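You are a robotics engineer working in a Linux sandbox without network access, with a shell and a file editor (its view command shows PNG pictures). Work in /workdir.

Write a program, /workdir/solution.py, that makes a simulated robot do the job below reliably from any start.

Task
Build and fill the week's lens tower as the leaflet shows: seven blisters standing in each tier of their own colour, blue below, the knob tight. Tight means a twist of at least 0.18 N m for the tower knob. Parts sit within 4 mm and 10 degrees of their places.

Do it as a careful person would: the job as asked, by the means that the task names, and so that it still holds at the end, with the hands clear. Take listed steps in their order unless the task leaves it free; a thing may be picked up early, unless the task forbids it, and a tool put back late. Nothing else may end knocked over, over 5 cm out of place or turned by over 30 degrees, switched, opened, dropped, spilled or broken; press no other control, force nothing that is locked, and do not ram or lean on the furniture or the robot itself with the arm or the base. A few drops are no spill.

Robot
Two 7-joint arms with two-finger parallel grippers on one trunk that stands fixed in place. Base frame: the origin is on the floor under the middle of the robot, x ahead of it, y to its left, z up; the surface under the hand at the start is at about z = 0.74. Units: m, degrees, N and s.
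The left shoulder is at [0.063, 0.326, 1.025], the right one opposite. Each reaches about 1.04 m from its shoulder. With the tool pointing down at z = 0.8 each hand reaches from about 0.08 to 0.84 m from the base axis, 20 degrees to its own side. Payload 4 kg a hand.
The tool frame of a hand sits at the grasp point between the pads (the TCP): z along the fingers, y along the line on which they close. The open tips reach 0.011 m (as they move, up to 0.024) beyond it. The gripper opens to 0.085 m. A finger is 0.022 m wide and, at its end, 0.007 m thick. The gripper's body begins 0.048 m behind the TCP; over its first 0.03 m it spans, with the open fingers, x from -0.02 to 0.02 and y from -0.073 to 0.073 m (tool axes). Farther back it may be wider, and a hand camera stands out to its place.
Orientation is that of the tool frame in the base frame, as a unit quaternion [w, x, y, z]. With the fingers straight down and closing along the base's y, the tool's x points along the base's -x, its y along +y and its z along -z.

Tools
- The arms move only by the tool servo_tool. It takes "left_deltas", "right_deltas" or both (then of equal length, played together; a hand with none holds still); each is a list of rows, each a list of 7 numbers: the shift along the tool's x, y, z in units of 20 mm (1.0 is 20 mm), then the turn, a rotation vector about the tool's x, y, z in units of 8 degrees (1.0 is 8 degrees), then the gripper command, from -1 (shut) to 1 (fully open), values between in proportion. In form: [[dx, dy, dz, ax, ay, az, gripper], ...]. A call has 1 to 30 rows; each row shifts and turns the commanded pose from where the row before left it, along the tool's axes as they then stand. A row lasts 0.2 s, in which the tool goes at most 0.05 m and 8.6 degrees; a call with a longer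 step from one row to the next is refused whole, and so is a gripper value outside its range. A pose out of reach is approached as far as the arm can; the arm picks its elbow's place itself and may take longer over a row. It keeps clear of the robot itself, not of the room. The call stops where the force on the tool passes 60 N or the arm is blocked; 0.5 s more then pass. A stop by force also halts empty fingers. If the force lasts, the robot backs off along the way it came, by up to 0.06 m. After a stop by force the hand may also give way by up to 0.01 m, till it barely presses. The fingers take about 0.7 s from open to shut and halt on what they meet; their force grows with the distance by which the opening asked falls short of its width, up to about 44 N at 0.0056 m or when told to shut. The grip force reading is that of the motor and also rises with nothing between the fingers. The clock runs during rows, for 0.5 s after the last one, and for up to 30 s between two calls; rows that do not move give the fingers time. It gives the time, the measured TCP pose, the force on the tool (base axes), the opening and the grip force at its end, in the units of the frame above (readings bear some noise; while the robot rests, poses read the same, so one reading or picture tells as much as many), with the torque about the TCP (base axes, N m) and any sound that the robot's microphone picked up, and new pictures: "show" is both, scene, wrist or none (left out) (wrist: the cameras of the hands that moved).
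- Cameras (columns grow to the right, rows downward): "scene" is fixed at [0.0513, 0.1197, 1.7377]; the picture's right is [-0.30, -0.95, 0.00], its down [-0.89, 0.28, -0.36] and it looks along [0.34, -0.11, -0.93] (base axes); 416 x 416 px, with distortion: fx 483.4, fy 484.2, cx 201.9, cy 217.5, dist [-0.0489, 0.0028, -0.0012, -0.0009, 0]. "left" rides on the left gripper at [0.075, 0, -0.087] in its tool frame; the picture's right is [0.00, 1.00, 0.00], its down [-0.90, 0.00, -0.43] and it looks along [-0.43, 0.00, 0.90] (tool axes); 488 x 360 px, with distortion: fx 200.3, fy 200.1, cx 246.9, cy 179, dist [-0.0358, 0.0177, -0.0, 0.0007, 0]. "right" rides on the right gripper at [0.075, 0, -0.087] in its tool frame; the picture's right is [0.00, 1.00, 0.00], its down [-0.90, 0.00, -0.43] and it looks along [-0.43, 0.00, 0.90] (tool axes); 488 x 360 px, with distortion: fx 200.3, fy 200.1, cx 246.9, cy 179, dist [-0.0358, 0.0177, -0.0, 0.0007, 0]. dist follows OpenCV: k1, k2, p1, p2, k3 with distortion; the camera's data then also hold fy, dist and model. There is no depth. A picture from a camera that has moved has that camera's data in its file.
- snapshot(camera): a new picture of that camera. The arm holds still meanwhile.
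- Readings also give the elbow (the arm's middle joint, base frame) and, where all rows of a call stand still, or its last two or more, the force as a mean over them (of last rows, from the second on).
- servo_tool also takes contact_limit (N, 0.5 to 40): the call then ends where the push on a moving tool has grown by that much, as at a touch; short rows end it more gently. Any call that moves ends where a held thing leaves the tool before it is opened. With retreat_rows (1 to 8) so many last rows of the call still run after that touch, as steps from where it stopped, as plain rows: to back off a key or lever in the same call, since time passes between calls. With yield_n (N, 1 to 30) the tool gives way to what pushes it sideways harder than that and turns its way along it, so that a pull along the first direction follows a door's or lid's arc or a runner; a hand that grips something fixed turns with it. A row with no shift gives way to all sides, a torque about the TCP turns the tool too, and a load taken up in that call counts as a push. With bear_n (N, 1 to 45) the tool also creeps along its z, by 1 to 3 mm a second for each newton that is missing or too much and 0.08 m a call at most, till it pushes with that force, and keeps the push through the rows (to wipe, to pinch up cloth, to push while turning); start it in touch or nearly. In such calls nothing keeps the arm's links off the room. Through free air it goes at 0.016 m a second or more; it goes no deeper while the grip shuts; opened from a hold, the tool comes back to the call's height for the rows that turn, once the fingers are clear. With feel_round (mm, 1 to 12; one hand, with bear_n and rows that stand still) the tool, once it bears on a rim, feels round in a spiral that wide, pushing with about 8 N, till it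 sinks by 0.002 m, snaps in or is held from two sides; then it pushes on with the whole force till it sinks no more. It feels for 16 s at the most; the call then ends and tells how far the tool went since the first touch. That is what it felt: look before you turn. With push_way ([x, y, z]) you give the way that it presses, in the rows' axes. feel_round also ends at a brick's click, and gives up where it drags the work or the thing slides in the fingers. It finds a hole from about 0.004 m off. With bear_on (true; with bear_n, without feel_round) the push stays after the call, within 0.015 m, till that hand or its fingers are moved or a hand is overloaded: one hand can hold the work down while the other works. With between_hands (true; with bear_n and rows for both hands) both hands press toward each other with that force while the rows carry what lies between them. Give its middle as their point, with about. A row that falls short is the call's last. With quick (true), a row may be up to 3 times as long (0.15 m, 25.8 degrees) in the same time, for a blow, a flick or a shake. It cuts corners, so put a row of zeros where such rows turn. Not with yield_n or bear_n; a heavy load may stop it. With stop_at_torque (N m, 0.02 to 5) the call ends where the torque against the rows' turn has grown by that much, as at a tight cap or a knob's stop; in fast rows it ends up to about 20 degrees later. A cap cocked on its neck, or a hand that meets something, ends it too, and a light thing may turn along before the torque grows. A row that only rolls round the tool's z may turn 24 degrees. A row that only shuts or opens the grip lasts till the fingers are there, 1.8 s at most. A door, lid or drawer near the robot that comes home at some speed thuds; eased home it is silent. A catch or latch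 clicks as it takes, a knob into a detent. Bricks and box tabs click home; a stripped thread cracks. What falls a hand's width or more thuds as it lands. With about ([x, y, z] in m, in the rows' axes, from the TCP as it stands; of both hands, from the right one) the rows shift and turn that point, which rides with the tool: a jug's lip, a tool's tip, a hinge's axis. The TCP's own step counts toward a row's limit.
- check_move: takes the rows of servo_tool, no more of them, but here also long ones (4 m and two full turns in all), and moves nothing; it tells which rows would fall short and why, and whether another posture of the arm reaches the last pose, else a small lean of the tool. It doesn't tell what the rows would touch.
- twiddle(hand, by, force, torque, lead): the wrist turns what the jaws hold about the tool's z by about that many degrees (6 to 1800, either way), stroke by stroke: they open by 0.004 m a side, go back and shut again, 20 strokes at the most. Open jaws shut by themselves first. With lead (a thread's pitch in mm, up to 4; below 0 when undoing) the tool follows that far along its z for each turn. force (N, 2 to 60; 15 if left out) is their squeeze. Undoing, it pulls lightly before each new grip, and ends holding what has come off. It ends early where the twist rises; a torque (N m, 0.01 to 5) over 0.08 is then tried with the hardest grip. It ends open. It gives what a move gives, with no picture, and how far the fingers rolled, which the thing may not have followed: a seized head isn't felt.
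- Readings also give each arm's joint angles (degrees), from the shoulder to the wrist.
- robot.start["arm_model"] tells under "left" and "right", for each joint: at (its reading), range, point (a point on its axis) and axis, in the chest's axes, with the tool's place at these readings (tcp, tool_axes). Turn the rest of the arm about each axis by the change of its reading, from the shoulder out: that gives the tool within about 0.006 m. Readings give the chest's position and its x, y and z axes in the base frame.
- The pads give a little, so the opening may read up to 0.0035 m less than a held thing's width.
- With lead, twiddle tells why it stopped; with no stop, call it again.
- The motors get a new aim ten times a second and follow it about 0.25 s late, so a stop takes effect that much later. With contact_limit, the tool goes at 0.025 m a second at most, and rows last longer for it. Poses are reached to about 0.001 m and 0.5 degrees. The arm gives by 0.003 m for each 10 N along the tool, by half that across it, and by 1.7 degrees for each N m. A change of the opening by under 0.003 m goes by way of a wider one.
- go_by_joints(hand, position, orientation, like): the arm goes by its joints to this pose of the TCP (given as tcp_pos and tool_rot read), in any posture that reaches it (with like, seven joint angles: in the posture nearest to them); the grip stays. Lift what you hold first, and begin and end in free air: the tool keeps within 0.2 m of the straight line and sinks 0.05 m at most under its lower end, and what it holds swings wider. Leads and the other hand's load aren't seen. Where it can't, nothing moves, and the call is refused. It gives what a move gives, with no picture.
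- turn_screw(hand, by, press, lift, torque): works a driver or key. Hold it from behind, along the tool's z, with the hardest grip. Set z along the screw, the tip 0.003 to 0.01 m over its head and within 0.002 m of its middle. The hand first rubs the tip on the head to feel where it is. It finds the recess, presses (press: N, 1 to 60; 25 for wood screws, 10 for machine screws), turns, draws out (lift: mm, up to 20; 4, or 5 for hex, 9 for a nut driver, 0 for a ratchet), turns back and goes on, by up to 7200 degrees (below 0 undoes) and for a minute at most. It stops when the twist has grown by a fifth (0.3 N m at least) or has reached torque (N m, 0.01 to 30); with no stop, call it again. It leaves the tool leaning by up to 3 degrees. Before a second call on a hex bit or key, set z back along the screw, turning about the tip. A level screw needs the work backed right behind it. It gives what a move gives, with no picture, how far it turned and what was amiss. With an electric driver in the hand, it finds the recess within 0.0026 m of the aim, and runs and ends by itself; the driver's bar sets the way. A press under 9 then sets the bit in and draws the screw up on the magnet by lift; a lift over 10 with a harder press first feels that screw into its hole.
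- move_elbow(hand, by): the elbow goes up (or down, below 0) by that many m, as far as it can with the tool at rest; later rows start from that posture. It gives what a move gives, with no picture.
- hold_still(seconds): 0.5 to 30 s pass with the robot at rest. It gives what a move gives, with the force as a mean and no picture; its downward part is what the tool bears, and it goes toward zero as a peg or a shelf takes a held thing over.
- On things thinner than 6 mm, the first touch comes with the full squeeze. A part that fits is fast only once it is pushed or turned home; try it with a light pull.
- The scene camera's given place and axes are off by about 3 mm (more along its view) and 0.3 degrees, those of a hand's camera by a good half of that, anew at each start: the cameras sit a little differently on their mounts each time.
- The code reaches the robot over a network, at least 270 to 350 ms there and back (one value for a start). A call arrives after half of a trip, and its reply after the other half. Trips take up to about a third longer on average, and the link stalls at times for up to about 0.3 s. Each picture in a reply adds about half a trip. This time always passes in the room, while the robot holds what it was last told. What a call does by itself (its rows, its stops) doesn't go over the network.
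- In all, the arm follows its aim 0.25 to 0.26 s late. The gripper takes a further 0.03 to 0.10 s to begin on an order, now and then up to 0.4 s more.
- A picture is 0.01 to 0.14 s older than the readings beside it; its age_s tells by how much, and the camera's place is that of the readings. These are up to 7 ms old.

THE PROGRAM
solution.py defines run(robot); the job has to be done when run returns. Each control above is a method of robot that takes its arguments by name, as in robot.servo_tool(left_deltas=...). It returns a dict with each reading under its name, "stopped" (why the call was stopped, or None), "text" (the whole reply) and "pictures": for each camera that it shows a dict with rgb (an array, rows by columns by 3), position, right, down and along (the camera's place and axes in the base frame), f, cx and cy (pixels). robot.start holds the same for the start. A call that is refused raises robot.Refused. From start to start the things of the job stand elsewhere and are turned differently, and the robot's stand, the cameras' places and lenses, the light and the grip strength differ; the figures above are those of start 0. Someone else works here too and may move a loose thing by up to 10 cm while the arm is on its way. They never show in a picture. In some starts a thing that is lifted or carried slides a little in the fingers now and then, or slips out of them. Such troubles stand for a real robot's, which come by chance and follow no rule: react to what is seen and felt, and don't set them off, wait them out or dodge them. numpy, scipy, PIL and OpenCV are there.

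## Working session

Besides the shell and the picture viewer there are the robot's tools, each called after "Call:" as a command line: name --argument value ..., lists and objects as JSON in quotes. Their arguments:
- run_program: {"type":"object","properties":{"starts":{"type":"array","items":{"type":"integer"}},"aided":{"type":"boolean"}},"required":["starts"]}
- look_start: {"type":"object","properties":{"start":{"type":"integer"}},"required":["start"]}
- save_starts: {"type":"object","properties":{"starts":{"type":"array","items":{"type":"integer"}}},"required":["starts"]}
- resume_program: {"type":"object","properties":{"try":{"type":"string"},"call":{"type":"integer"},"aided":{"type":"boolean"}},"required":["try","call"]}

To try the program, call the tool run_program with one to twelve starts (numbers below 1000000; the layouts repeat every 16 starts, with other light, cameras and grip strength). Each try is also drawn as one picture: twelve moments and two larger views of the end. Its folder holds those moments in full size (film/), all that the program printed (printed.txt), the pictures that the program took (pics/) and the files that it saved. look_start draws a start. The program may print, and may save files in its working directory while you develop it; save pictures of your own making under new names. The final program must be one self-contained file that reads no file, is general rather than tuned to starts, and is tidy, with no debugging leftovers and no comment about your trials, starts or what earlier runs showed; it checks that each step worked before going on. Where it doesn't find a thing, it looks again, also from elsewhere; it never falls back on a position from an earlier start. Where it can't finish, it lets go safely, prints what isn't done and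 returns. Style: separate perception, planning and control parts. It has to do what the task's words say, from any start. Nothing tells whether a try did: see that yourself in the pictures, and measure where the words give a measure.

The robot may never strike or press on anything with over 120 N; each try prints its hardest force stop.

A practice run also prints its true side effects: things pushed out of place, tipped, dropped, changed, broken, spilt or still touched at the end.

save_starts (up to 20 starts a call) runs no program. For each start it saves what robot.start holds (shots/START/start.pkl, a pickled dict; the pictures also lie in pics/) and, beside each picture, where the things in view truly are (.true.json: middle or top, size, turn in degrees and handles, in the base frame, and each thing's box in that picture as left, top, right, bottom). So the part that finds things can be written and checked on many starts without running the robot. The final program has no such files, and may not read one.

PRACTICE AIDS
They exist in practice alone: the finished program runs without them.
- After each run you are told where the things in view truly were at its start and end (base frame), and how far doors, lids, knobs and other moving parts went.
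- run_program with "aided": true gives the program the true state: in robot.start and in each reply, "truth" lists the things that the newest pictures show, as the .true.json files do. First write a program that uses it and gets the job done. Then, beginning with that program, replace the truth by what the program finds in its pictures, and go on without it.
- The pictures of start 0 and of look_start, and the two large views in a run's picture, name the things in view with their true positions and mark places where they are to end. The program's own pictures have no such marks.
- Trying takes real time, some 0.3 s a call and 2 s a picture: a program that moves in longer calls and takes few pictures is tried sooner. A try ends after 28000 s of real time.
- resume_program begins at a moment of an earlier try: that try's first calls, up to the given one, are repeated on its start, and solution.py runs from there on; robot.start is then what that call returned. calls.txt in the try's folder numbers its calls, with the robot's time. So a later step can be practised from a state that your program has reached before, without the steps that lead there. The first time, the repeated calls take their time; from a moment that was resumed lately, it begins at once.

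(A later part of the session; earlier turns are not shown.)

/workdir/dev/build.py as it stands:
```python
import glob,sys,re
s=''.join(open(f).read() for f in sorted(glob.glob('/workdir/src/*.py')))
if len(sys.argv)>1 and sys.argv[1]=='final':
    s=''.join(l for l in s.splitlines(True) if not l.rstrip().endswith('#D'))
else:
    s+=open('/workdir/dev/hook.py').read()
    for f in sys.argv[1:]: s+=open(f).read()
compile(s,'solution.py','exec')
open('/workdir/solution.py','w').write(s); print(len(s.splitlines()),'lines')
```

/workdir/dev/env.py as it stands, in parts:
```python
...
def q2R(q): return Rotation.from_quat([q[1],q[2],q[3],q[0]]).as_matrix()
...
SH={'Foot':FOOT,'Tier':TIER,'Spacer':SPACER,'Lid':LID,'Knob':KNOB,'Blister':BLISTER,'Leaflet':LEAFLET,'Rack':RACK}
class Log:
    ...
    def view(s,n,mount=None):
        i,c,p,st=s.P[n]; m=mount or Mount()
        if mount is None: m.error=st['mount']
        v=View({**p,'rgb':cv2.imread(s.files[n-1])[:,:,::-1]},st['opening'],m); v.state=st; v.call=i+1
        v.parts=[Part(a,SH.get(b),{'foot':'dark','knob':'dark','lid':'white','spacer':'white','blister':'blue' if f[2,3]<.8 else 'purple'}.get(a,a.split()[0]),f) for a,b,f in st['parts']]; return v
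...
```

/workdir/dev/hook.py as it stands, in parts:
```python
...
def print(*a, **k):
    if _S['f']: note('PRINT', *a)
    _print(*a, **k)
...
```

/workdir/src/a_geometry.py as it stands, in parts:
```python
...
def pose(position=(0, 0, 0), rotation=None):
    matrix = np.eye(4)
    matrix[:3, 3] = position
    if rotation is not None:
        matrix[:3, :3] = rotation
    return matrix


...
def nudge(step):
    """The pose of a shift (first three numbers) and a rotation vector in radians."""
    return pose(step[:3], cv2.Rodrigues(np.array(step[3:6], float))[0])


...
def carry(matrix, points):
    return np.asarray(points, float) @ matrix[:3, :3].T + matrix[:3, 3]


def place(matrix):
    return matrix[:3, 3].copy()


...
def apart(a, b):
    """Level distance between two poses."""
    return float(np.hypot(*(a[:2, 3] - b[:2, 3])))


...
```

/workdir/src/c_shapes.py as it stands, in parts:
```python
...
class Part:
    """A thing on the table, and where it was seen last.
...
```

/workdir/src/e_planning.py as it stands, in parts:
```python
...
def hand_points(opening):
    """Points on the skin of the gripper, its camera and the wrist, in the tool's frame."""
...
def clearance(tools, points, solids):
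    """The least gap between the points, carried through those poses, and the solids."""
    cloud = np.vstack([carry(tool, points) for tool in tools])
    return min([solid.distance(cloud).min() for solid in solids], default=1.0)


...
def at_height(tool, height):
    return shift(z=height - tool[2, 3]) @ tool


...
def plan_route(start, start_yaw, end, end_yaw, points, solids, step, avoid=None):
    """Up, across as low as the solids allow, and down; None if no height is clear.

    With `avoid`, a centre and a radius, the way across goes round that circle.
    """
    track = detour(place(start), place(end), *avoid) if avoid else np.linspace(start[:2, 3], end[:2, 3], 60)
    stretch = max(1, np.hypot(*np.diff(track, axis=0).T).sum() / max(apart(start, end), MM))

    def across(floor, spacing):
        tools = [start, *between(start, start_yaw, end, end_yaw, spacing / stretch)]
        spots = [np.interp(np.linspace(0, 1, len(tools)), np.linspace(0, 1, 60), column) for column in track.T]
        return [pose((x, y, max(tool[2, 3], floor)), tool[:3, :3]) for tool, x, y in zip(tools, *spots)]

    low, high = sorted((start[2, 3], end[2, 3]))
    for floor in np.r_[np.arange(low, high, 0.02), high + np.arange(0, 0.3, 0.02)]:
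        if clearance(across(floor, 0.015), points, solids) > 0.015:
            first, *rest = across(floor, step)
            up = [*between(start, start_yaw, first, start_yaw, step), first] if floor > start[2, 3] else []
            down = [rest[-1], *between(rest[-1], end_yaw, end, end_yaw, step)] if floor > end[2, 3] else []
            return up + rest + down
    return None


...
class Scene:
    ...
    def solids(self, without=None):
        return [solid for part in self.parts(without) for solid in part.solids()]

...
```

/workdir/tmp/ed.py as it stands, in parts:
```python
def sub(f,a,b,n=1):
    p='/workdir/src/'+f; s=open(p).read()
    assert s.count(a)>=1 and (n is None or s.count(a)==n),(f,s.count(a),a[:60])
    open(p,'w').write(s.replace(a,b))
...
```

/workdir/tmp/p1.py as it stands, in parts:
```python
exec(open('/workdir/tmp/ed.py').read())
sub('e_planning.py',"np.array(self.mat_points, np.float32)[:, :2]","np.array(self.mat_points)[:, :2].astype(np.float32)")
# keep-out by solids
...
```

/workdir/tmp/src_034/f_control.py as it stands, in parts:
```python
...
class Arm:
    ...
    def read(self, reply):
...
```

```bash
cd /workdir && sed -n 340,680p src/g_job.py
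```

```text
        def cost(frame):
            onward = [(strain(frame @ other.pose, next_arm.side), other) for other in better
                      if (frame @ other.pose)[2, 2] < -0.6 and abs((frame @ other.pose)[2, 1]) < 0.3]
            onward = [strain(frame @ other.pose, next_arm.side) + 3 * soft(other.room(frame, solids), 8 * MM, 0)
                      for other in cheapest_first(onward)[:3]]
            repeats = sum(apart(frame, earlier) < 0.06 and (inverse(earlier) @ frame)[:3, :3].trace() > 2.2
                          for earlier in part.put_down_at)
            return arm.effort(frame @ inverse(arm.hold)) + min(onward, default=0) + 2 * repeats

        options = []
        for number, spot in enumerate(self.scene.free_spots(size_of(shape), place(arm.tool))):
            frames = [upright((*spot, 0), yaw) @ centred for yaw in range(0, 360, 30)]
            costs = [(cost(frame) + 0.012 * number, frame) for frame in frames
                     if clearance([frame @ inverse(arm.hold)], points[points[:, 2] < 0], solids) > 6 * MM]
            options += sorted(costs, key=lambda option: option[0])[:4]
        return cheapest_first(options)

    def free_hands(self, grips):
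        """After a step went wrong: puts down what a hand still holds, and raises the hands."""
        for arm in self.arms.both:
            try:
                if arm.load:
                    self.lift(arm)
                    self.put_down(arm, grips, arm)
            except Slipped:
                pass
            if not arm.load:
                arm.rise(min(arm.tool[2, 3] + 0.04, 1.0))


# ======================================================================================
# The job: building
# ======================================================================================

TIGHT = 0.26
SLOT_DEPTH = TIER.deck - TIER.slot_floor
FEELING_STEPS = [(0, 0), (0, 0), (0, 1), (0, -1), (1, 0), (-1, 0), (1, 1), (-1, -1), (-1, 1), (1, -1),
                 (0, 2), (0, -2), (2, 0), (-2, 0)]


class Builder:
    """The leaflet's steps. Each is checked, and done again where it did not work."""

    def __init__(self, robot):
        self.scene = Scene()
        self.arms = Arms(robot, self.scene)
        self.scout = Scout(self.arms, self.scene)
        self.handler = Handler(self.arms, self.scene, self.scout)

    def steps(self):
        return [('finding the parts', self.scout.take_stock),
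                ('the blue tier', lambda: self.stack_up('blue tier')),
                ('the blue blisters', self.fill_tier),
                ('the first spacer', lambda: self.stack_up('spacer')),
                ('the purple tier', lambda: self.stack_up('purple tier')),
                ('the purple blisters', self.fill_tier),
                ('the second spacer', lambda: self.stack_up('spacer')),
                ('the lid', lambda: self.stack_up('lid')),
                ('the knob', self.fit_knob)]

    # ---- the parts on the post ----

    def stack_up(self, name):
        part = min(self.scene.named(name), key=lambda part: min(apart(arm.tool, part.pose) for arm in self.arms.both))
        self.scene.add_to_stack(part, self.bring_to_post(part))

    def bring_to_post(self, part):
        """Puts a round part on the post, and gives its pose as it is seen there."""
        scene = self.scene
        grips = round_grips(part.shape, scene.next_seat(), scene.foot.solids())
        for attempt in range(6):
            arm = self.arms.ranked(place(part.pose))[attempt == 4]
            try:
                if part.located and part.resting:
                    self.scout.find_tower(self.arms.make_way_for(arm))
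                self.handler.fetch(arm, part, grips)
                self.thread(arm)
            except Trouble as trouble:
                print(trouble)
                self.handler.free_hands(grips)
            if not part.located and apart(part.pose, scene.foot.pose) < 0.03:
                frame = self.seen_on_post(self.arms.make_way_for(arm), part)
                if frame is not None:
                    return frame
        raise Trouble(f'the {part.name} is not on the post')

    def thread(self, arm):
        """Lowers the part in the hand down the post, and lets go."""
        scene, shape = self.scene, arm.load.shape
        start = scene.foot.pose[2, 3] + FOOT.stud_top - scene.next_seat()[2, 3]
        # A spacer is let go just before the fingers reach the blisters; the knob stays on its thread.
        end = {SPACER: 4.5 * MM, KNOB: 7 * MM}.get(shape, 0)

        def seat(spin, height, aside=(0, 0)):
            return shift(*aside, height) @ scene.next_seat() @ turn('z', spin) @ inverse(arm.hold)

        solids, points = scene.solids(), hand_points(arm.opening)
        spins = sorted(np.arange(0, 360, DAY_ANGLE if shape is TIER else 15),
                       key=lambda spin: arm.effort(seat(spin, end)) + strain(seat(spin, start), arm.side)
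                       + 10 * soft(clearance([seat(spin, end)], points, solids), 4 * MM, -10 * MM))[:10]
        spin = spins[self.arms.travel(arm, [seat(spin, start + 0.022) for spin in spins],
                                      [seat(spin, end) for spin in spins], (place(scene.foot.pose), 0.1))]
        view = arm.look()
        self.measure_hold(arm, view)
        if self.scout.tower_moved(arm, view):
            raise Trouble('the tower is not where it was')
        arm.settle(seat(spin, start + 0.012), 0.7 * MM)
        aside, twist, taper = np.zeros(2), 0, start - (FOOT.stud_top - FOOT.post_top) - 3 * MM
        for number, step in enumerate(FEELING_STEPS[2:] + FEELING_STEPS[2:10]):
            arm.move(seat(spin + twist, end - (shape is not SPACER) * 2 * MM, aside), 3 * MM, contact_limit=6)
            offset = place(arm.tool) - place(seat(spin + twist, 0))
            note('lower', arm.load.name, offset * 1e3, 'F', arm.force, twist)  #D
            if offset[2] < end + {LID: 5 * MM, KNOB: 2 * MM}.get(shape, 7 * MM):
                arm.let_go(0.01)
                arm.rise(seat(spin, start + 0.035 - shape.height)[2, 3])
                return
            # On the post, the hand goes on from where the post pushes it; on its top, it feels round.
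            aside = offset[:2] + arm.force[:2] * 0.3 * MM if offset[2] < taper else np.array(step) * 2 * MM
            twist = (0, 0, 4, -4)[number % 4] * (shape is TIER and offset[2] > taper - 0.012)
            arm.rise(arm.tool[2, 3] + 3 * MM * (offset[2] >= taper))
            arm.move(seat(spin + twist, offset[2] + 3 * MM, aside))
        raise Trouble(f'the {arm.load.name} does not go down the post')

    def measure_hold(self, arm, view):
        """Measures how the part sits in the hand; a small one is corrected only if it has slid."""
        shape, expected = arm.load.shape, view.tool @ arm.hold
        doubt = (2 * MM, 2 * MM, 1.5 * MM, 3, 3, 5 if shape is TIER else 1e-3)
        fits = [fit_shape(shape, shift(z=-slide) @ expected, [view], doubt) for slide in (0, 4 * MM, 8 * MM)]
        fit = max(fits, key=lambda fit: fit.share + 0.1 * (fit is fits[0]))
        change = step_of(inverse(expected) @ fit.pose)
        note('hold', arm.load.name, np.round([f.share for f in fits], 2), change[:3] * 1e3, np.degrees(change[3:]))  #D
        if fit.share > 0.6 and (shape in (TIER, LID) or np.linalg.norm(change[:3]) > 2.5 * MM):
            arm.hold = inverse(view.tool) @ fit.pose

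    def seen_on_post(self, arm, part):
        """The pose of a part that is seen, aslant, to sit on top of the stack; or None."""
        scene, shape = self.scene, part.appearance()
        highest = {KNOB: 11 * MM, SPACER: 6 * MM}.get(part.shape, 4 * MM)
        arm.asked_opening = WIDE_OPEN
        for distance, lean in ((0.17, 20), (0.22, 28), (0.19, 10)):
            view = self.arms.look_at(arm, place(scene.next_seat()) + UP * shape.height, distance, 12, (lean, lean + 10))
            if shape.radius < 0.03:
                self.scout.measure_tower(arm, view)
            seat = scene.next_seat()
            solids = [] if shape is KNOB else [*scene.solids(), *FOOT.masks(scene.foot.pose)]
            fit = fit_on_post(shape, shift(z=(highest - 4 * MM) / 2) @ seat, view, solids)
            rise = fit.pose[2, 3] - seat[2, 3]
            note('on post', part.name, 'share %.2f n %d' % (fit.share, fit.count), (place(fit.pose) - place(seat)) * 1e3, '%.1f' % wrap(heading(fit.pose) - heading(seat), DAY_ANGLE))  #D
            if fit.share > 0.5 and -5 * MM < rise < highest:
                return upright((*fit.pose[:2, 3], seat[2, 3] + rise * (shape is KNOB)), heading(fit.pose))
        return None

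    # ---- the blisters ----

    def fill_tier(self):
        scene, tier = self.scene, self.scene.stack[-1]
        lowest_tier = len(scene.stack) == 2
        if lowest_tier:
            for arm in sorted(self.arms.both, key=lambda arm: -apart(arm.tool, tier.pose)):
                self.scout.calibrate(self.arms.make_way_for(arm), tier)
        grips = blister_grips(8 if lowest_tier else 0)
        arm, failures = None, 0
        while len(tier.filled) < DAYS:
            day, part = len(tier.filled), scene.named(tier.colour + ' blister')[0]
            try:
                arm = arm or self.look_into_slot(tier, day, part, grips[0])[0]
                self.handler.fetch(arm, part, grips)
                self.insert(arm, tier, day)
            except Trouble as trouble:
                print(trouble)
                self.handler.free_hands(grips)
                if not isinstance(trouble, Slipped):
                    scene.loose.append(scene.loose.pop(scene.loose.index(part)))
            arm = None
            if not part.located and apart(part.pose, tier.pose @ TIER.seat(day)) < 0.03:
                arm = self.confirm_blister(tier, day, part, grips[0])
            failures += arm is None
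            if failures > 12:
                raise Trouble(f'{DAYS - len(tier.filled)} {tier.colour} blisters are not in the tier')

    def look_into_slot(self, tier, day, part, grip):
        """Measures the tower from over a slot, with an arm that can fill it; gives arm and view."""
        def seat(height):
            return shift(z=height) @ tier.pose @ TIER.seat(day) @ grip.pose

        for arm in self.arms.ranked(place(part.pose), [seat(0.03)]):
            self.arms.make_way_for(arm).asked_opening = 0.04
            try:
                for sure in (False, True):
                    self.arms.travel(arm, [seat(SLOT_DEPTH + 0.045)], [seat(0)])
                    view = arm.look()
                    if self.scout.measure_tower(arm, view) or sure:
                        return arm, view
                    self.scout.find_tower(arm)
            except Trouble as trouble:
                print(trouble)
        raise Trouble(f'a slot of the {tier.name} is out of reach')

    def confirm_blister(self, tier, day, part, grip):
        """Looks for a blister in its slot from over the next one; if it is there, gives the arm."""
        following = next((other for other in self.scene.named(part.name) if other is not part), None)
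        tier.filled.append(day)
        arm, view = self.look_into_slot(tier, day + 1, following or tier, grip)
        contrasts = [label_contrast(view, tier.pose @ TIER.seat(other), tier.colour) for other in (day, day + 1)]
        note('label', day, np.round(contrasts, 2).tolist())  #D
        if contrasts[0] < 0.45:
            tier.filled.pop()
            return None
        self.scene.loose.remove(part)
        return arm

    def insert(self, arm, tier, day):
        """Brings the blister in the hand in from the side, feels it into its slot and lets go."""
        def seat(height, aside=(0, 0)):
            return tier.pose @ TIER.seat(day) @ shift(*aside, height) @ inverse(arm.hold)

        hover, deck = SLOT_DEPTH + 0.016, SLOT_DEPTH
        for sure in (False, True):
            if sure:
                self.scout.find_tower(arm)
            beside, above = seat(hover + 2 * MM, (0.055, 0)), seat(hover + 0.035)
            waits = [above] if strain(beside, arm.side) > strain(above, arm.side) + 1.5 else [beside, above]
            self.arms.travel(arm, waits, [seat(0)] * 2, (place(tier.pose), 0.095))
            if sure or not self.scout.tower_moved(arm, arm.look()):
                break
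        arm.move(seat(hover), 0.015)
        for step in FEELING_STEPS:
            aside = np.array(step) * 0.9 * MM
            if not arm.move(seat(deck + 2 * MM, aside), 2.5 * MM, contact_limit=2.5):
                arm.settle(seat(deck + 2 * MM, aside), 0.4 * MM)
            stopped = arm.move(seat(0.5 * MM, aside), 1.5 * MM, contact_limit=3)
            height = arm.tool[2, 3] - seat(0)[2, 3]
            note('insert', day, bool(stopped), place(inverse(tier.pose @ TIER.seat(day)) @ arm.tool @ arm.hold) * 1e3, 'F', arm.force)  #D
            if height < SLOT_DEPTH - 3 * MM:
                break
            deck = max(SLOT_DEPTH, height)
            arm.rise(arm.tool[2, 3] + 3 * MM)
        else:
            raise Trouble(f'the {arm.load.name} does not go into its slot')
        self.square_tier(arm, tier)
        arm.let_go(0.012)
        arm.rise(arm.tool[2, 3] + 0.025)
        if height > 2.5 * MM:
            self.press_home(arm, tier.pose @ TIER.seat(day) @ arm.grip.pose)

    def square_tier(self, arm, tier):
        """A tier has play on the post. The blister in the hand turns it back to face the day labels."""
        astray = wrap(heading(tier.pose) - heading(self.scene.foot.pose), DAY_ANGLE)
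        if 3 < abs(astray) < 10:
            before = inverse(tier.pose) @ arm.tool
            arm.move(tier.pose @ turn('z', -astray) @ before, MM, contact_limit=3)
            was, now = (carry(frame, (0, 0, 0))[:2] @ (1, 1j) for frame in (before, inverse(tier.pose) @ arm.tool))
            tier.pose = tier.pose @ turn('z', 0.8 * np.angle(now / was, deg=True))
            note('square', '%.1f by %.1f' % (astray, np.angle(now / was, deg=True)), arm.force)  #D

    def press_home(self, arm, gripping):
        """Pushes a blister to the floor of its slot with the shut fingers."""
        touching = shift(z=BLISTER.height - BLISTER.rail_height - 4 * MM) @ gripping
        arm.asked_opening = 0
        arm.move(shift(z=0.02) @ touching)
        arm.move(shift(z=-MM) @ touching, 1.5 * MM, contact_limit=4)
        note('pressed', (place(arm.tool) - place(touching)) * 1e3, arm.force)  #D
        arm.rise(arm.tool[2, 3] + 0.02)

    # ---- the knob ----

    def fit_knob(self):
        knob, = self.scene.named('knob')
        for _ in range(4):
            knob.pose = self.bring_to_post(knob)
            try:
                if self.tighten(knob):
                    return self.scene.add_to_stack(knob, knob.pose)
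            except Trouble as trouble:
                print(trouble)
        raise Trouble('the knob is not tight')

    def tighten(self, knob):
        """Screws the knob down. True when the twist is reached with the knob down on the lid."""
        seat = self.scene.next_seat()
        arm = self.arms.make_way_for(min(self.arms.both, key=lambda arm: strain(
            seat @ turn('z', arm.side * 120) @ pinch(0, 0, 0), arm.side)))
        grip = pinch(2 * KNOB.radius, 4 * MM, 0)
        for _ in range(4):
            arm.asked_opening = 2 * KNOB.radius + 0.014
            tools = sorted((upright(place(knob.pose), yaw) @ grip for yaw in range(0, 360, 30)), key=arm.effort)
            self.arms.travel(arm, [shift(z=0.04) @ tool for tool in tools], tools)
            fit = fit_on_post(KNOB, knob.pose, arm.look(), [])
            note('knob', '%.2f' % fit.share, brief(fit.pose))  #D
            centre, height, tight = fit.pose[:2, 3], knob.pose[2, 3], False
            for _ in range(6):
                target = upright((*centre, height), heading(arm.tool)) @ grip
                if arm.move(target, 4 * MM, contact_limit=4):
                    break
                arm.settle(target, 0.5 * MM)
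                rolled, tight = arm.twist(720, TIGHT)
                note('twist', rolled, tight, brief(arm.tool))  #D
                height = max(seat[2, 3], height - KNOB.pitch * rolled / 360)
                if tight and rolled < 30:
                    break
            else:
                tight = False
            arm.rise(arm.tool[2, 3] + 0.05)
            arm.go_home()
            frame = self.seen_on_post(arm, knob)
            if frame is None:
                return False
            knob.pose = frame
            if tight and frame[2, 3] < seat[2, 3] + 3.5 * MM:
                return True
        return False

    def finish(self):
        """Puts down whatever is still held, and takes the hands away."""
        try:
            self.handler.free_hands([])
            for arm in self.arms.both:
                if apart(arm.tool, arm.rest_pose()) > 0.02:
                    self.arms.travel(arm, [arm.rest_pose()])
        except Trouble as trouble:
            print(trouble)


def run(robot):
    builder = Builder(robot)
    steps = builder.steps()
    try:
        while steps:
            steps[0][1]()
            steps.pop(0)
    except (Trouble, robot.Refused) as trouble:
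        print(f'Stopped: {trouble}. Not done: {", ".join(name for name, _ in steps)}.')
    builder.finish()
    if not steps:
        print('The tower is built and filled, and the knob is tight.')
```

```bash
cd /workdir && cat > tmp/fs.py <<'E'
exec(open('/workdir/dev/env.py').read())
L=Log('037_start161')
for i in range(232,239):
    e=L.L[i]; r=e.get('reply',{})
    print(i+1, e.get('name') or list(e.keys()), r.get('stopped'), r.get('left_tcp_pos'), r.get('left_tool_rot'), r.get('left_ft_force'), r.get('left_wrist_torque'), r.get('left_opening'), r.get('left_elbow'))
r=L.L[236]['reply']
print(r['text'][:1500])
T=pose(r['left_tcp_pos'],q2R(r['left_tool_rot']))
print(T)
P=carry(T,hand_points(r['left_opening']))
print('lowest',P[P[:,2].argmin()], hand_points(r['left_opening'])[P[:,2].argmin()])
E
python tmp/fs.py; grep -n -B6 -A6 "did not arrive" tmp/o161.txt | cut -c1-200
```

```text
233 servo_tool None [0.4788, 0.203, 0.8038] [-0.035, 0.865, -0.497, -0.06] [-0.5, 0.3, -0.2] [-0.01, 0.0, -0.03] 0.017 [0.3236, 0.2752, 1.3474]
234 servo_tool None [0.4787, 0.2027, 0.8038] [-0.035, 0.865, -0.497, -0.06] [0.5, 0.0, 0.5] [-0.02, -0.04, 0.02] 0.0022 [0.3236, 0.2752, 1.3474]
235 servo_tool None [0.4789, 0.2025, 0.8705] [-0.035, 0.865, -0.497, -0.06] [0.4, 0.2, 0.2] [-0.01, 0.01, 0.02] 0.0022 [0.2856, 0.2864, 1.3747]
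236 check_move None None None None None None None
237 servo_tool stopped in row 23 (left hand): the force on the tool passed its limit at 60 N (the readings are from after the stop); the commanded pose is now the measured one [0.4989, 0.1747, 0.8497] [-0.314, 0.642, -0.622, -0.321] [1.3, 0.8, 0.2] [-0.03, 0.03, 0.06] 0.0022 [0.3544, 0.1128, 1.2351]
238 servo_tool None [0.4988, 0.174, 0.8795] [-0.317, 0.638, -0.624, -0.32] [0.3, 0.0, 0.6] [-0.03, 0.02, -0.01] 0.0022 [0.3436, 0.1182, 1.2539]
239 check_move None None None None None None None
time: 470.6
left_tcp_pos: [0.4989, 0.1747, 0.8497]
left_tool_rot: [-0.314, 0.642, -0.622, -0.321]
left_ft_force: [1.3, 0.8, 0.2]
left_wrist_torque: [-0.03, 0.03, 0.06]
left_opening: 0.0022
left_grasp_force: 26.3
left_joint angles: [37.5, 59.9, -9.3, 71.0, 41.3, 95.0, 29.0]
left_elbow: [0.3544, 0.1128, 1.2351]
right_tcp_pos: [0.359, -0.4619, 1.0591]
right_tool_rot: [0.0, 0.609, 0.793, 0.001]
right_ft_force: [0.2, 0.0, 0.7]
right_wrist_torque: [0.03, 0.0, 0.03]
right_opening: 0.0852
right_grasp_force: 0.1
right_joint angles: [-31.0, 3.2, -7.3, 100.9, 0.3, 75.9, 128.7]
right_elbow: [0.0778, -0.3454, 1.443]
left joints allow a turn about the tool's z of: [160.0, -280.0]
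chest position: [-0.0, -0.0, 1.0251]
chest axes: [[1.0, -0.0001, 0.0], [0.0001, 1.0, 0.0001], [0.0, -0.0001, 1.0]]
stops so far: 1, the hardest at 60 N
stopped in row 23 (left hand): the force on the tool passed its limit at 60 N (the readings are from after the stop); the commanded pose is now the measured one
[[ 0.02 -1.   -0.02  0.5 ]
 [-0.6  -0.03  0.8   0.17]
 [-0.8  -0.   -0.6   0.85]
 [ 0.    0.    0.    1.  ]]
lowest [0.48 0.05 0.82] [ 0.1   0.02 -0.08]
25-[214 407 p42] grip left rank 1 w 28 lean 48 (529.9 163.3 773.9 y177.1 t138.0)
26-[218 414 p42] closed 28.0 [-0.2  0.   0.2] [-0.6  0.2  0.4]
27-[223 427 p42] put down True (480.0 205.0 748.0 y-60.0 t0.0) True [0.7 0.4 0.9] [-0.1 -0.2  0.2]
28-[230 455 p43] grip left rank 0 w 2 lean 8 (479.7 202.4 804.1 y120.2 t172.0)
29-[234 462 p43] closed 2.2 [0.5 0.  0.5] [-0.   0.4  0.7]
30-[237 471 p43] servo_tool stopped stopped in row 23 (left hand): the force on the tool passed its limit at 60 N (the readings are
31:[237 471 p43] PRINT the left arm did not arrive (stopped in row 23 (left hand): the force on the tool passed its limit at 60 N (
32-[242 482 p43] put down True (525.0 250.0 748.0 y-90.0 t0.0) True [-0.2  0.1 -0.4] [ 0.2 -0.8  0.5]
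33-[254 500 p46]    TRUE lies [523. 250. 771.] yaw -90.0 tilt 0 err [ 1.3 -0.3  0. ]
34-[263 520 p48] grip left rank 0 w 2 lean 8 (521.6 248.0 804.1 y90.9 t172.0)
35-[267 527 p48] closed 2.3 [ 0.5 -0.3  0.2] [ 0.4 -0.7  0.5]
36-[280 545 p50] PRINT enough
```

```bash
cd /workdir && cat >> tmp/fs.py <<'E'
e=L.L[236]; print(e.keys())
r0=L.L[234]['reply']; T=pose(r0['left_tcp_pos'],q2R(r0['left_tool_rot']))
rows=[v for k,v in e.items() if isinstance(v,dict) and 'left_deltas' in v][0]['left_deltas']
v=L.view(43)
for i,row in enumerate(rows):
    T=T@nudge(np.r_[np.array(row[:3])*.02,np.radians(np.array(row[3:6])*8)])
    P=carry(T,hand_points(0.002))
    c=min(((clearance([T],hand_points(0.002),p.solids()),p.name) for p in v.parts if p.name!='blue blister'))
    print(i+1,place(T)*1e3,'lowest %.0f'%(P[:,2].min()*1e3),c)
E
python tmp/fs.py | tail -30
```

```text
stopped in row 23 (left hand): the force on the tool passed its limit at 60 N (the readings are from after the stop); the commanded pose is now the measured one
[[ 0.02 -1.   -0.02  0.5 ]
 [-0.6  -0.03  0.8   0.17]
 [-0.8  -0.   -0.6   0.85]
 [ 0.    0.    0.    1.  ]]
lowest [0.48 0.05 0.82] [ 0.1   0.02 -0.08]
dict_keys(['name', 'args', 'reply', 'pics'])
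1 [478.9 202.5 895.5] lowest 870 (np.float64(0.07978607622121602), 'foot')
2 [478.9 202.5 920.5] lowest 895 (np.float64(0.09832077053679858), 'foot')
3 [478.9 202.5 945.5] lowest 920 (np.float64(0.11923979989551234), 'foot')
4 [478.9 202.5 970.5] lowest 945 (np.float64(0.14040743163744177), 'foot')
5 [478.9 202.5 970.5] lowest 945 (np.float64(0.14040743163744177), 'foot')
6 [479.98 200.04 970.5 ] lowest 944 (np.float64(0.13063106977515931), 'foot')
7 [481.06 197.59 970.5 ] lowest 944 (np.float64(0.11960462962296256), 'foot')
8 [482.15 195.13 970.5 ] lowest 944 (np.float64(0.10846168216889272), 'foot')
9 [483.23 192.67 970.5 ] lowest 944 (np.float64(0.0972567571170737), 'foot')
10 [484.31 190.22 970.5 ] lowest 944 (np.float64(0.08604938836570346), 'foot')
11 [485.39 187.76 970.5 ] lowest 944 (np.float64(0.07490776735506995), 'foot')
12 [486.47 185.3  970.5 ] lowest 945 (np.float64(0.06391558889653386), 'foot')
13 [487.56 182.85 970.5 ] lowest 945 (np.float64(0.0531841665931762), 'foot')
14 [488.64 180.39 970.5 ] lowest 946 (np.float64(0.042862741422785115), 'foot')
15 [489.72 177.93 970.5 ] lowest 943 (np.float64(0.033010775520919605), 'foot')
16 [490.8  175.47 970.5 ] lowest 933 (np.float64(0.023486161790624255), 'foot')
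17 [490.8  175.47 970.5 ] lowest 933 (np.float64(0.023486161790624255), 'foot')
18 [490.8  175.47 942.09] lowest 905 (np.float64(0.0021398661730746144), 'foot')
19 [490.8  175.47 913.67] lowest 877 (np.float64(-0.0028601338269253606), 'foot')
20 [490.8  175.47 885.26] lowest 848 (np.float64(-0.002860133826925311), 'foot')
21 [490.8  175.47 856.85] lowest 820 (np.float64(-0.004805077183051708), 'foot')
22 [490.8  175.47 828.43] lowest 791 (np.float64(-0.006878831494734665), 'blue tier')
23 [490.8  175.47 800.02] lowest 763 (np.float64(-0.004805077183051755), 'foot')
```

```bash
cd /workdir && cat dev/hook.py | head -80; ls runs | tail -40
```

```text
# ---------------- development hooks ----------------
import pickle as _pk, traceback as _tb, time as _tm
np.set_printoptions(precision=1, suppress=True, linewidth=200)
_T0 = _tm.time(); _CAP = [1400, 3600]
_S = {'t': 0.0, 'n': 0, 'pic': 0, 'log': [], 'f': None, 'job': None}
def brief(f): return '(%.1f %.1f %.1f y%.1f t%.1f)' % (*(place(f) * 1e3), heading(f), tilt(f))
def note(*a):
    t = '[%d %.0f p%d w%.0f] ' % (_S['n'], _S['t'], _S['pic'], (_tm.time() - _T0) / 60) + ' '.join(str(x) for x in a)
    if _S['f']: _S['f'].write(t + '\n'); _S['f'].flush()
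    elif _S.get('echo'): print(t)
class _Proxy:
    def __init__(s, r): s._r = r; s.start = r.start; s.Refused = r.Refused
    def __getattr__(s, name):
        def call(**k):
            _S['n'] += 1
            if _S['n'] > _CAP[0] or _tm.time() - _T0 > _CAP[1]: raise RuntimeError('dev cap')
            k = _S.get('tamper', lambda n, k: k)(name, k)
            try: rep = getattr(s._r, name)(**k)
            except s.Refused as e:
                note('REFUSED', name, str(e)[:300]); _S['log'].append({'name': name, 'args': k, 'refused': str(e)}); raise
            _S['t'] = rep.get('time', _S['t'])
            e = {'name': name, 'args': k, 'reply': {a: b for a, b in rep.items() if a != 'pictures'}, 'pics': {}}
            for c, p in (rep.get('pictures') or {}).items():
                _S['pic'] += 1
                e['pics'][c] = {**{a: b for a, b in p.items() if a != 'rgb'}, 'no': _S['pic']}
            j = _S['job']
            if e['pics'] and j is not None and k.get('camera') in ('left', 'right'):
                a = j.arms.both[k['camera'] == 'right']
                e['state'] = dict(tool=a.tool, opening=a.opening, mount=a.mount.error.copy(), hold=a.hold if a.load else None, load=a.load.name if a.load else None,
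                                  parts=[(p.name, type(p.shape).__name__, p.pose) for p in j.scene.parts()])
            if name == 'check_move' and 'every row' not in rep['text']: note('check', rep['text'][:260].replace('\n', ' '))
            if name in ('twiddle',) or (rep.get('stopped') and ('contact_limit' not in k or 'left the' in rep['stopped'])): note(name, 'stopped', rep.get('stopped'), rep.get('left_tcp_pos'), rep.get('right_tcp_pos'))
            for key in rep:
                if 'sound' in key and rep[key]: note('SOUND', rep[key])
            if e['pics'] and 'truth' in rep and e.get('state') and e['state']['load']:
                F = a.tool @ a.hold; sh = a.load.shape; mid = carry(F, (0, 0, sh.height / 2))
                T = [t for t in rep['truth'] if a.load.name.split()[-1] in t['name'] and 'centre' in t]
                if T:
                    t = min(T, key=lambda t: np.linalg.norm(np.array(t['centre']) - mid))
                    note('   TRUE hold', a.load.name, F[:3, :3].T @ (np.array(t['centre']) - mid) * 1e3, 'z %.0f' % (F[2, 3] * 1e3), {k: v for k, v in t.items() if k not in ('name', 'centre', 'box', 'handles', 'size', 'foot_top_z')})
            if e['pics'] and 'truth' in rep: _S.setdefault('truths', []).append(rep['truth'])
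            _S['log'].append(e)
            return rep
        return call
_init = Builder.__init__
def _init2(self, robot): _init(self, robot); _S['job'] = self
Builder.__init__ = _init2
_identify = Scout.identify
def _identify2(self, part, views, spot):
    found = _identify(self, part, views, spot)
    known = [p.middle() for p in self.scene.parts(without=part) if p.shape is part.shape]
    words = {'lid': 'lid', 'spacer': 'ring'}.get(part.name, part.name).split(); seen = []
    for T in _S.get('truths', [])[-len(views):]:
        for t in T:
            if all(w in t['name'] for w in words) and 'centre' in t and all(np.linalg.norm(np.array(t['centre']) - k) > 0.008 for k in known + seen):
                c = np.array(t['centre']); seen.append(c)
                note('   TRUE lies', c * 1e3, 'yaw', t.get('yaw'), 'tilt', t.get('tilt'), 'err', found and (carry(found[0], UP * part.shape.height / 2) - c) * 1e3)
    return found
Scout.identify = _identify2
_run = run
_print = print
def print(*a, **k):
    if _S['f']: note('PRINT', *a)
    _print(*a, **k)
def run(robot):
    _S['f'] = open('notes.txt', 'w'); t0 = _tm.process_time()
    try: _run(_Proxy(robot))
    except Exception:
        note(_tb.format_exc()); _print(_tb.format_exc()[-200:])
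    note('end cpu %.0f' % (_tm.process_time() - t0))
    _pk.dump(_S['log'], open('log.pkl', 'wb'))
029_start138
029_start139
029_start140
029_start141
030_start200
030_start201
030_start202
030_start203
030_start204
030_start205
030_start206
030_start207
030_start208
030_start209
030_start210
030_start211
032_start142
032_start143
032_start144
032_start145
032_start146
032_start147
032_start148
032_start149
032_start150
032_start200
033_start0
034_start0
035_start144
036_start151
036_start152
036_start153
036_start154
036_start155
036_start156
036_start157
036_start158
037_start160
037_start161
037_start162
```

```bash
cd /workdir && cat > tmp/fs2.py <<'E'
exec(open('/workdir/dev/env.py').read())
import collections
n=0
for d in sorted(glob.glob('/workdir/runs/03[4-7]_*'))+sorted(glob.glob('/workdir/runs/02[7-9]_*'))[:8]:
    try: L=Log(d)
    except Exception as ex: continue
    last={}; st=None; out=[]
    for i,e in enumerate(L.L):
        r=e.get('reply') or {}
        for c,p in e.get('pics',{}).items():
            if e.get('state'): st=e['state']
        if e['name']=='servo_tool' and i and L.L[i-1]['name']=='check_move' and st and last:
            h='left' if 'left_deltas' in e['args'] else 'right'
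            rows=list(e['args'][h+'_deltas']); j=i
            while len(L.L[j]['args'].get(h+'_deltas',[]))==30 and j+1<len(L.L) and L.L[j+1]['name']=='servo_tool' and h+'_deltas' in L.L[j+1]['args'] and 'contact_limit' not in L.L[j+1]['args']:
                j+=1; rows+=L.L[j]['args'][h+'_deltas']
            T=pose(last[h+'_tcp_pos'],q2R(last[h+'_tool_rot'])); Ts=[T]
            for row in rows:
                T=T@nudge(np.r_[np.array(row[:3])*.02,np.radians(np.array(row[3:6])*8)]); Ts.append(T)
            k=len(Ts)-1
            while k>0 and apart(Ts[k-1],Ts[-1])<1e-4 and Ts[k-1][2,3]>=Ts[k][2,3]-1e-6 and abs(Ts[k-1]-Ts[-1])[:3,:3].max()<1e-3: k-=1
            op=max((rows[-1][6]+1)/2*.085, last[h+'_opening'] if rows[-1][6]<-.99 else 0)
            down=[at_height(Ts[-1],z) for z in np.arange(Ts[-1][2,3],Ts[k][2,3]+1e-4,0.01)]
            parts=[Part(a,SH.get(b),'x',f) for a,b,f in st['parts'] if SH.get(b)]
            parts=[p for p in parts if apart(p.pose,Ts[-1])<.3]
            n+=1
            if parts:
                c=min(((clearance(down,hand_points(op),p.solids()),p.name) for p in parts))
                if c[0]<0.004: out.append((i+1,round(c[0]*1e3,1),c[1],round(op*1e3)))
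        if r.get('left_tcp_pos') is not None: last=r
    print(os.path.basename(d),n,out,flush=True)
E
time timeout 500 python tmp/fs2.py
```

```text
034_start0 0 []
035_start144 24 []
036_start151 175 []
036_start152 315 []
036_start153 446 []
036_start154 579 []
036_start155 707 []
036_start156 876 []
036_start157 1033 []
036_start158 1197 []
037_start160 1279 []
037_start161 1345 [(237, np.float64(-9.9), 'blue tier', 2)]
037_start162 1422 [(266, np.float64(-9.7), 'blue tier', 2)]
027_start112 1617 []
027_start113 1765 []
027_start114 1916 []
027_start115 2072 []
027_start116 2219 []
027_start117 2362 []
027_start118 2599 []
027_start119 2892 []
real	0m28.698s
user	0m28.653s
sys	0m0.048s
```

```bash
cd /workdir && grep -n "^\[2[4-9]" tmp/o162.txt | cut -c1-220; sed -n 1,40p tmp/ed.py
```

```text
26:[241 455 p43] grip left rank 1 w 28 lean 40 (584.5 167.8 772.5 y89.8 t130.0)
27:[244 461 p43] closed 28.1 [ 0.3 -0.1  0.7] [-0.1 -0.   1.4]
28:[251 476 p43] put down True (510.0 250.0 748.0 y-60.0 t0.0) True [ 0.5 -1.1  0.5] [-0.1 -0.1  0.3]
29:[258 503 p44] grip left rank 0 w 2 lean 8 (509.1 245.7 804.1 y121.0 t172.0)
30:[263 511 p44] closed 2.1 [-0.2  0.2  0.4] [ 0.8 -0.2  0.4]
31:[277 535 p47]    TRUE lies [541. 144. 762.] yaw -176.0 tilt 90 err [ 0.2  0.3 -0.2]
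32:[277 535 p47] LIES [-1. -0.  0.]
33:[279 540 p47] grip left rank 2.2 w 8 lean 90 (545.8 152.3 784.3 y-119.7 t180.0)
34:[284 549 p47] closed 7.8 [ 0.2 -0.4  0.1] [-0.4  0.3  0.2]
35:[285 551 p47] PRINT the left arm finds no way
36:[290 561 p47] put down False (551.5 179.9 761.8 y-120.0 t90.0) True [-0.9  1.5 -0.1] [0.2 1.1 0.6]
def sub(f,a,b,n=1):
    p='/workdir/src/'+f; s=open(p).read()
    assert s.count(a)>=1 and (n is None or s.count(a)==n),(f,s.count(a),a[:60])
    open(p,'w').write(s.replace(a,b))
def cut(f,a,z,b):
    p='/workdir/src/'+f; s=open(p).read()
    assert s.count(a)==1,(f,s.count(a),a[:60]); i=s.index(a); j=s.index(z,i+1) if z else len(s)
    open(p,'w').write(s[:i]+b+s[j:])
```

```bash
cd /workdir && cp -r src tmp/src_037 && python - <<'E'
exec(open('tmp/ed.py').read())
sub('e_planning.py','''    """Up, across as low as the solids allow, and down; None if no height is clear.
''','''    """Up, across as low as the solids allow, and down; None if there is no clear way.
''')
sub('e_planning.py','''            return up + rest + down
''','''            descent = [end, *(at_height(end, height) for height in np.arange(floor, end[2, 3], -0.01))]
            return up + rest + down if clearance(descent, points, solids) > 0 else None
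''')
E
python dev/build.py final; grep -n "note(\|#D\|brief(" solution.py | head; awk 'length>120{print FILENAME": "FNR}' solution.py; python -m pyflakes solution.py 2>&1 | head
python - <<'E'
import ast,re,collections
s=open('/workdir/solution.py').read(); t=ast.parse(s)
names=set()
for n in ast.walk(t):
    if isinstance(n,(ast.FunctionDef,ast.ClassDef)): names.add(n.name)
    if isinstance(n,(ast.Import,ast.ImportFrom)):
        for a in n.names: names.add(a.asname or a.name)
    if isinstance(n,ast.Name) and isinstance(n.ctx,ast.Store): names.add(n.id)
    if isinstance(n,ast.Attribute) and isinstance(n.ctx,ast.Store): names.add(n.attr)
loads=collections.Counter()
for n in ast.walk(t):
    if isinstance(n,ast.Name) and isinstance(n.ctx,ast.Load): loads[n.id]+=1
    if isinstance(n,ast.Attribute) and isinstance(n.ctx,ast.Load): loads[n.attr]+=1
print('unused',[n for n in names if not loads[n]])
import builtins
args={a.arg for n in ast.walk(t) if isinstance(n,ast.arguments) for a in n.args+n.kwonlyargs+[x for x in (n.vararg,n.kwarg) if x]}
print('undefined',{n.id for n in ast.walk(t) if isinstance(n,ast.Name) and isinstance(n.ctx,ast.Load) and n.id not in names|args and not hasattr(builtins,n.id)})
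# per-function unused args/locals
for f in ast.walk(t):
    if isinstance(f,ast.FunctionDef):
        ld={n.id for n in ast.walk(f) if isinstance(n,ast.Name) and isinstance(n.ctx,ast.Load)}
        st={n.id for n in ast.walk(f) if isinstance(n,ast.Name) and isinstance(n.ctx,ast.Store)}|{a.arg for a in f.args.args}
        u=st-ld-{'_','self'}
        if u: print(f.name,f.lineno,u)
E
sed -n 1,60p solution.py; df -h /workdir | tail -1
```

```text
2501 lines
python3.13: No module named pyflakes
unused ['__add__', '__getitem__', 'run', '_']
undefined {'refusal', 'trouble'}
masks 592 {'frame'}
masks 629 {'frame'}
masks 663 {'frame'}
outline 710 {'eye'}
masks 717 {'frame'}
put_down 2155 {'stopped'}
insert 2383 {'stopped'}
"""Builds and fills the week's lens tower with two arms and their hand cameras.

The file has five parts: geometry, perception, planning, control and the job itself.
Lengths are in metres and angles in degrees. A pose is a 4 x 4 matrix in the base frame;
the pose of a part has its origin in the middle of the part's underside, with z up.
"""
from functools import cached_property
from itertools import chain, combinations, islice, product

import cv2
import numpy as np
from scipy import ndimage
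from scipy.spatial.transform import Rotation

MM = 0.001

# ======================================================================================
# Geometry
# ======================================================================================

UP = np.array([0.0, 0.0, 1.0])


def pose(position=(0, 0, 0), rotation=None):
    matrix = np.eye(4)
    matrix[:3, 3] = position
    if rotation is not None:
        matrix[:3, :3] = rotation
    return matrix


def shift(x=0.0, y=0.0, z=0.0):
    return pose((x, y, z))


def turn(axis, degrees):
    return pose(rotation=Rotation.from_euler(axis, degrees, degrees=True).as_matrix())


def nudge(step):
    """The pose of a shift (first three numbers) and a rotation vector in radians."""
    return pose(step[:3], cv2.Rodrigues(np.array(step[3:6], float))[0])


def nudges(steps):
    """The poses of many such steps."""
    matrices = np.tile(np.eye(4), (len(steps), 1, 1))
    matrices[:, :3, :3], matrices[:, :3, 3] = Rotation.from_rotvec(steps[:, 3:]).as_matrix(), steps[:, :3]
    return matrices


def step_of(matrix):
    """The reverse of nudge."""
    return np.r_[matrix[:3, 3], Rotation.from_matrix(matrix[:3, :3]).as_rotvec()]


def inverse(matrix):
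    return pose(-matrix[:3, :3].T @ matrix[:3, 3], matrix[:3, :3].T)


/dev/vda        252G  2.7G   79G   4% /
```

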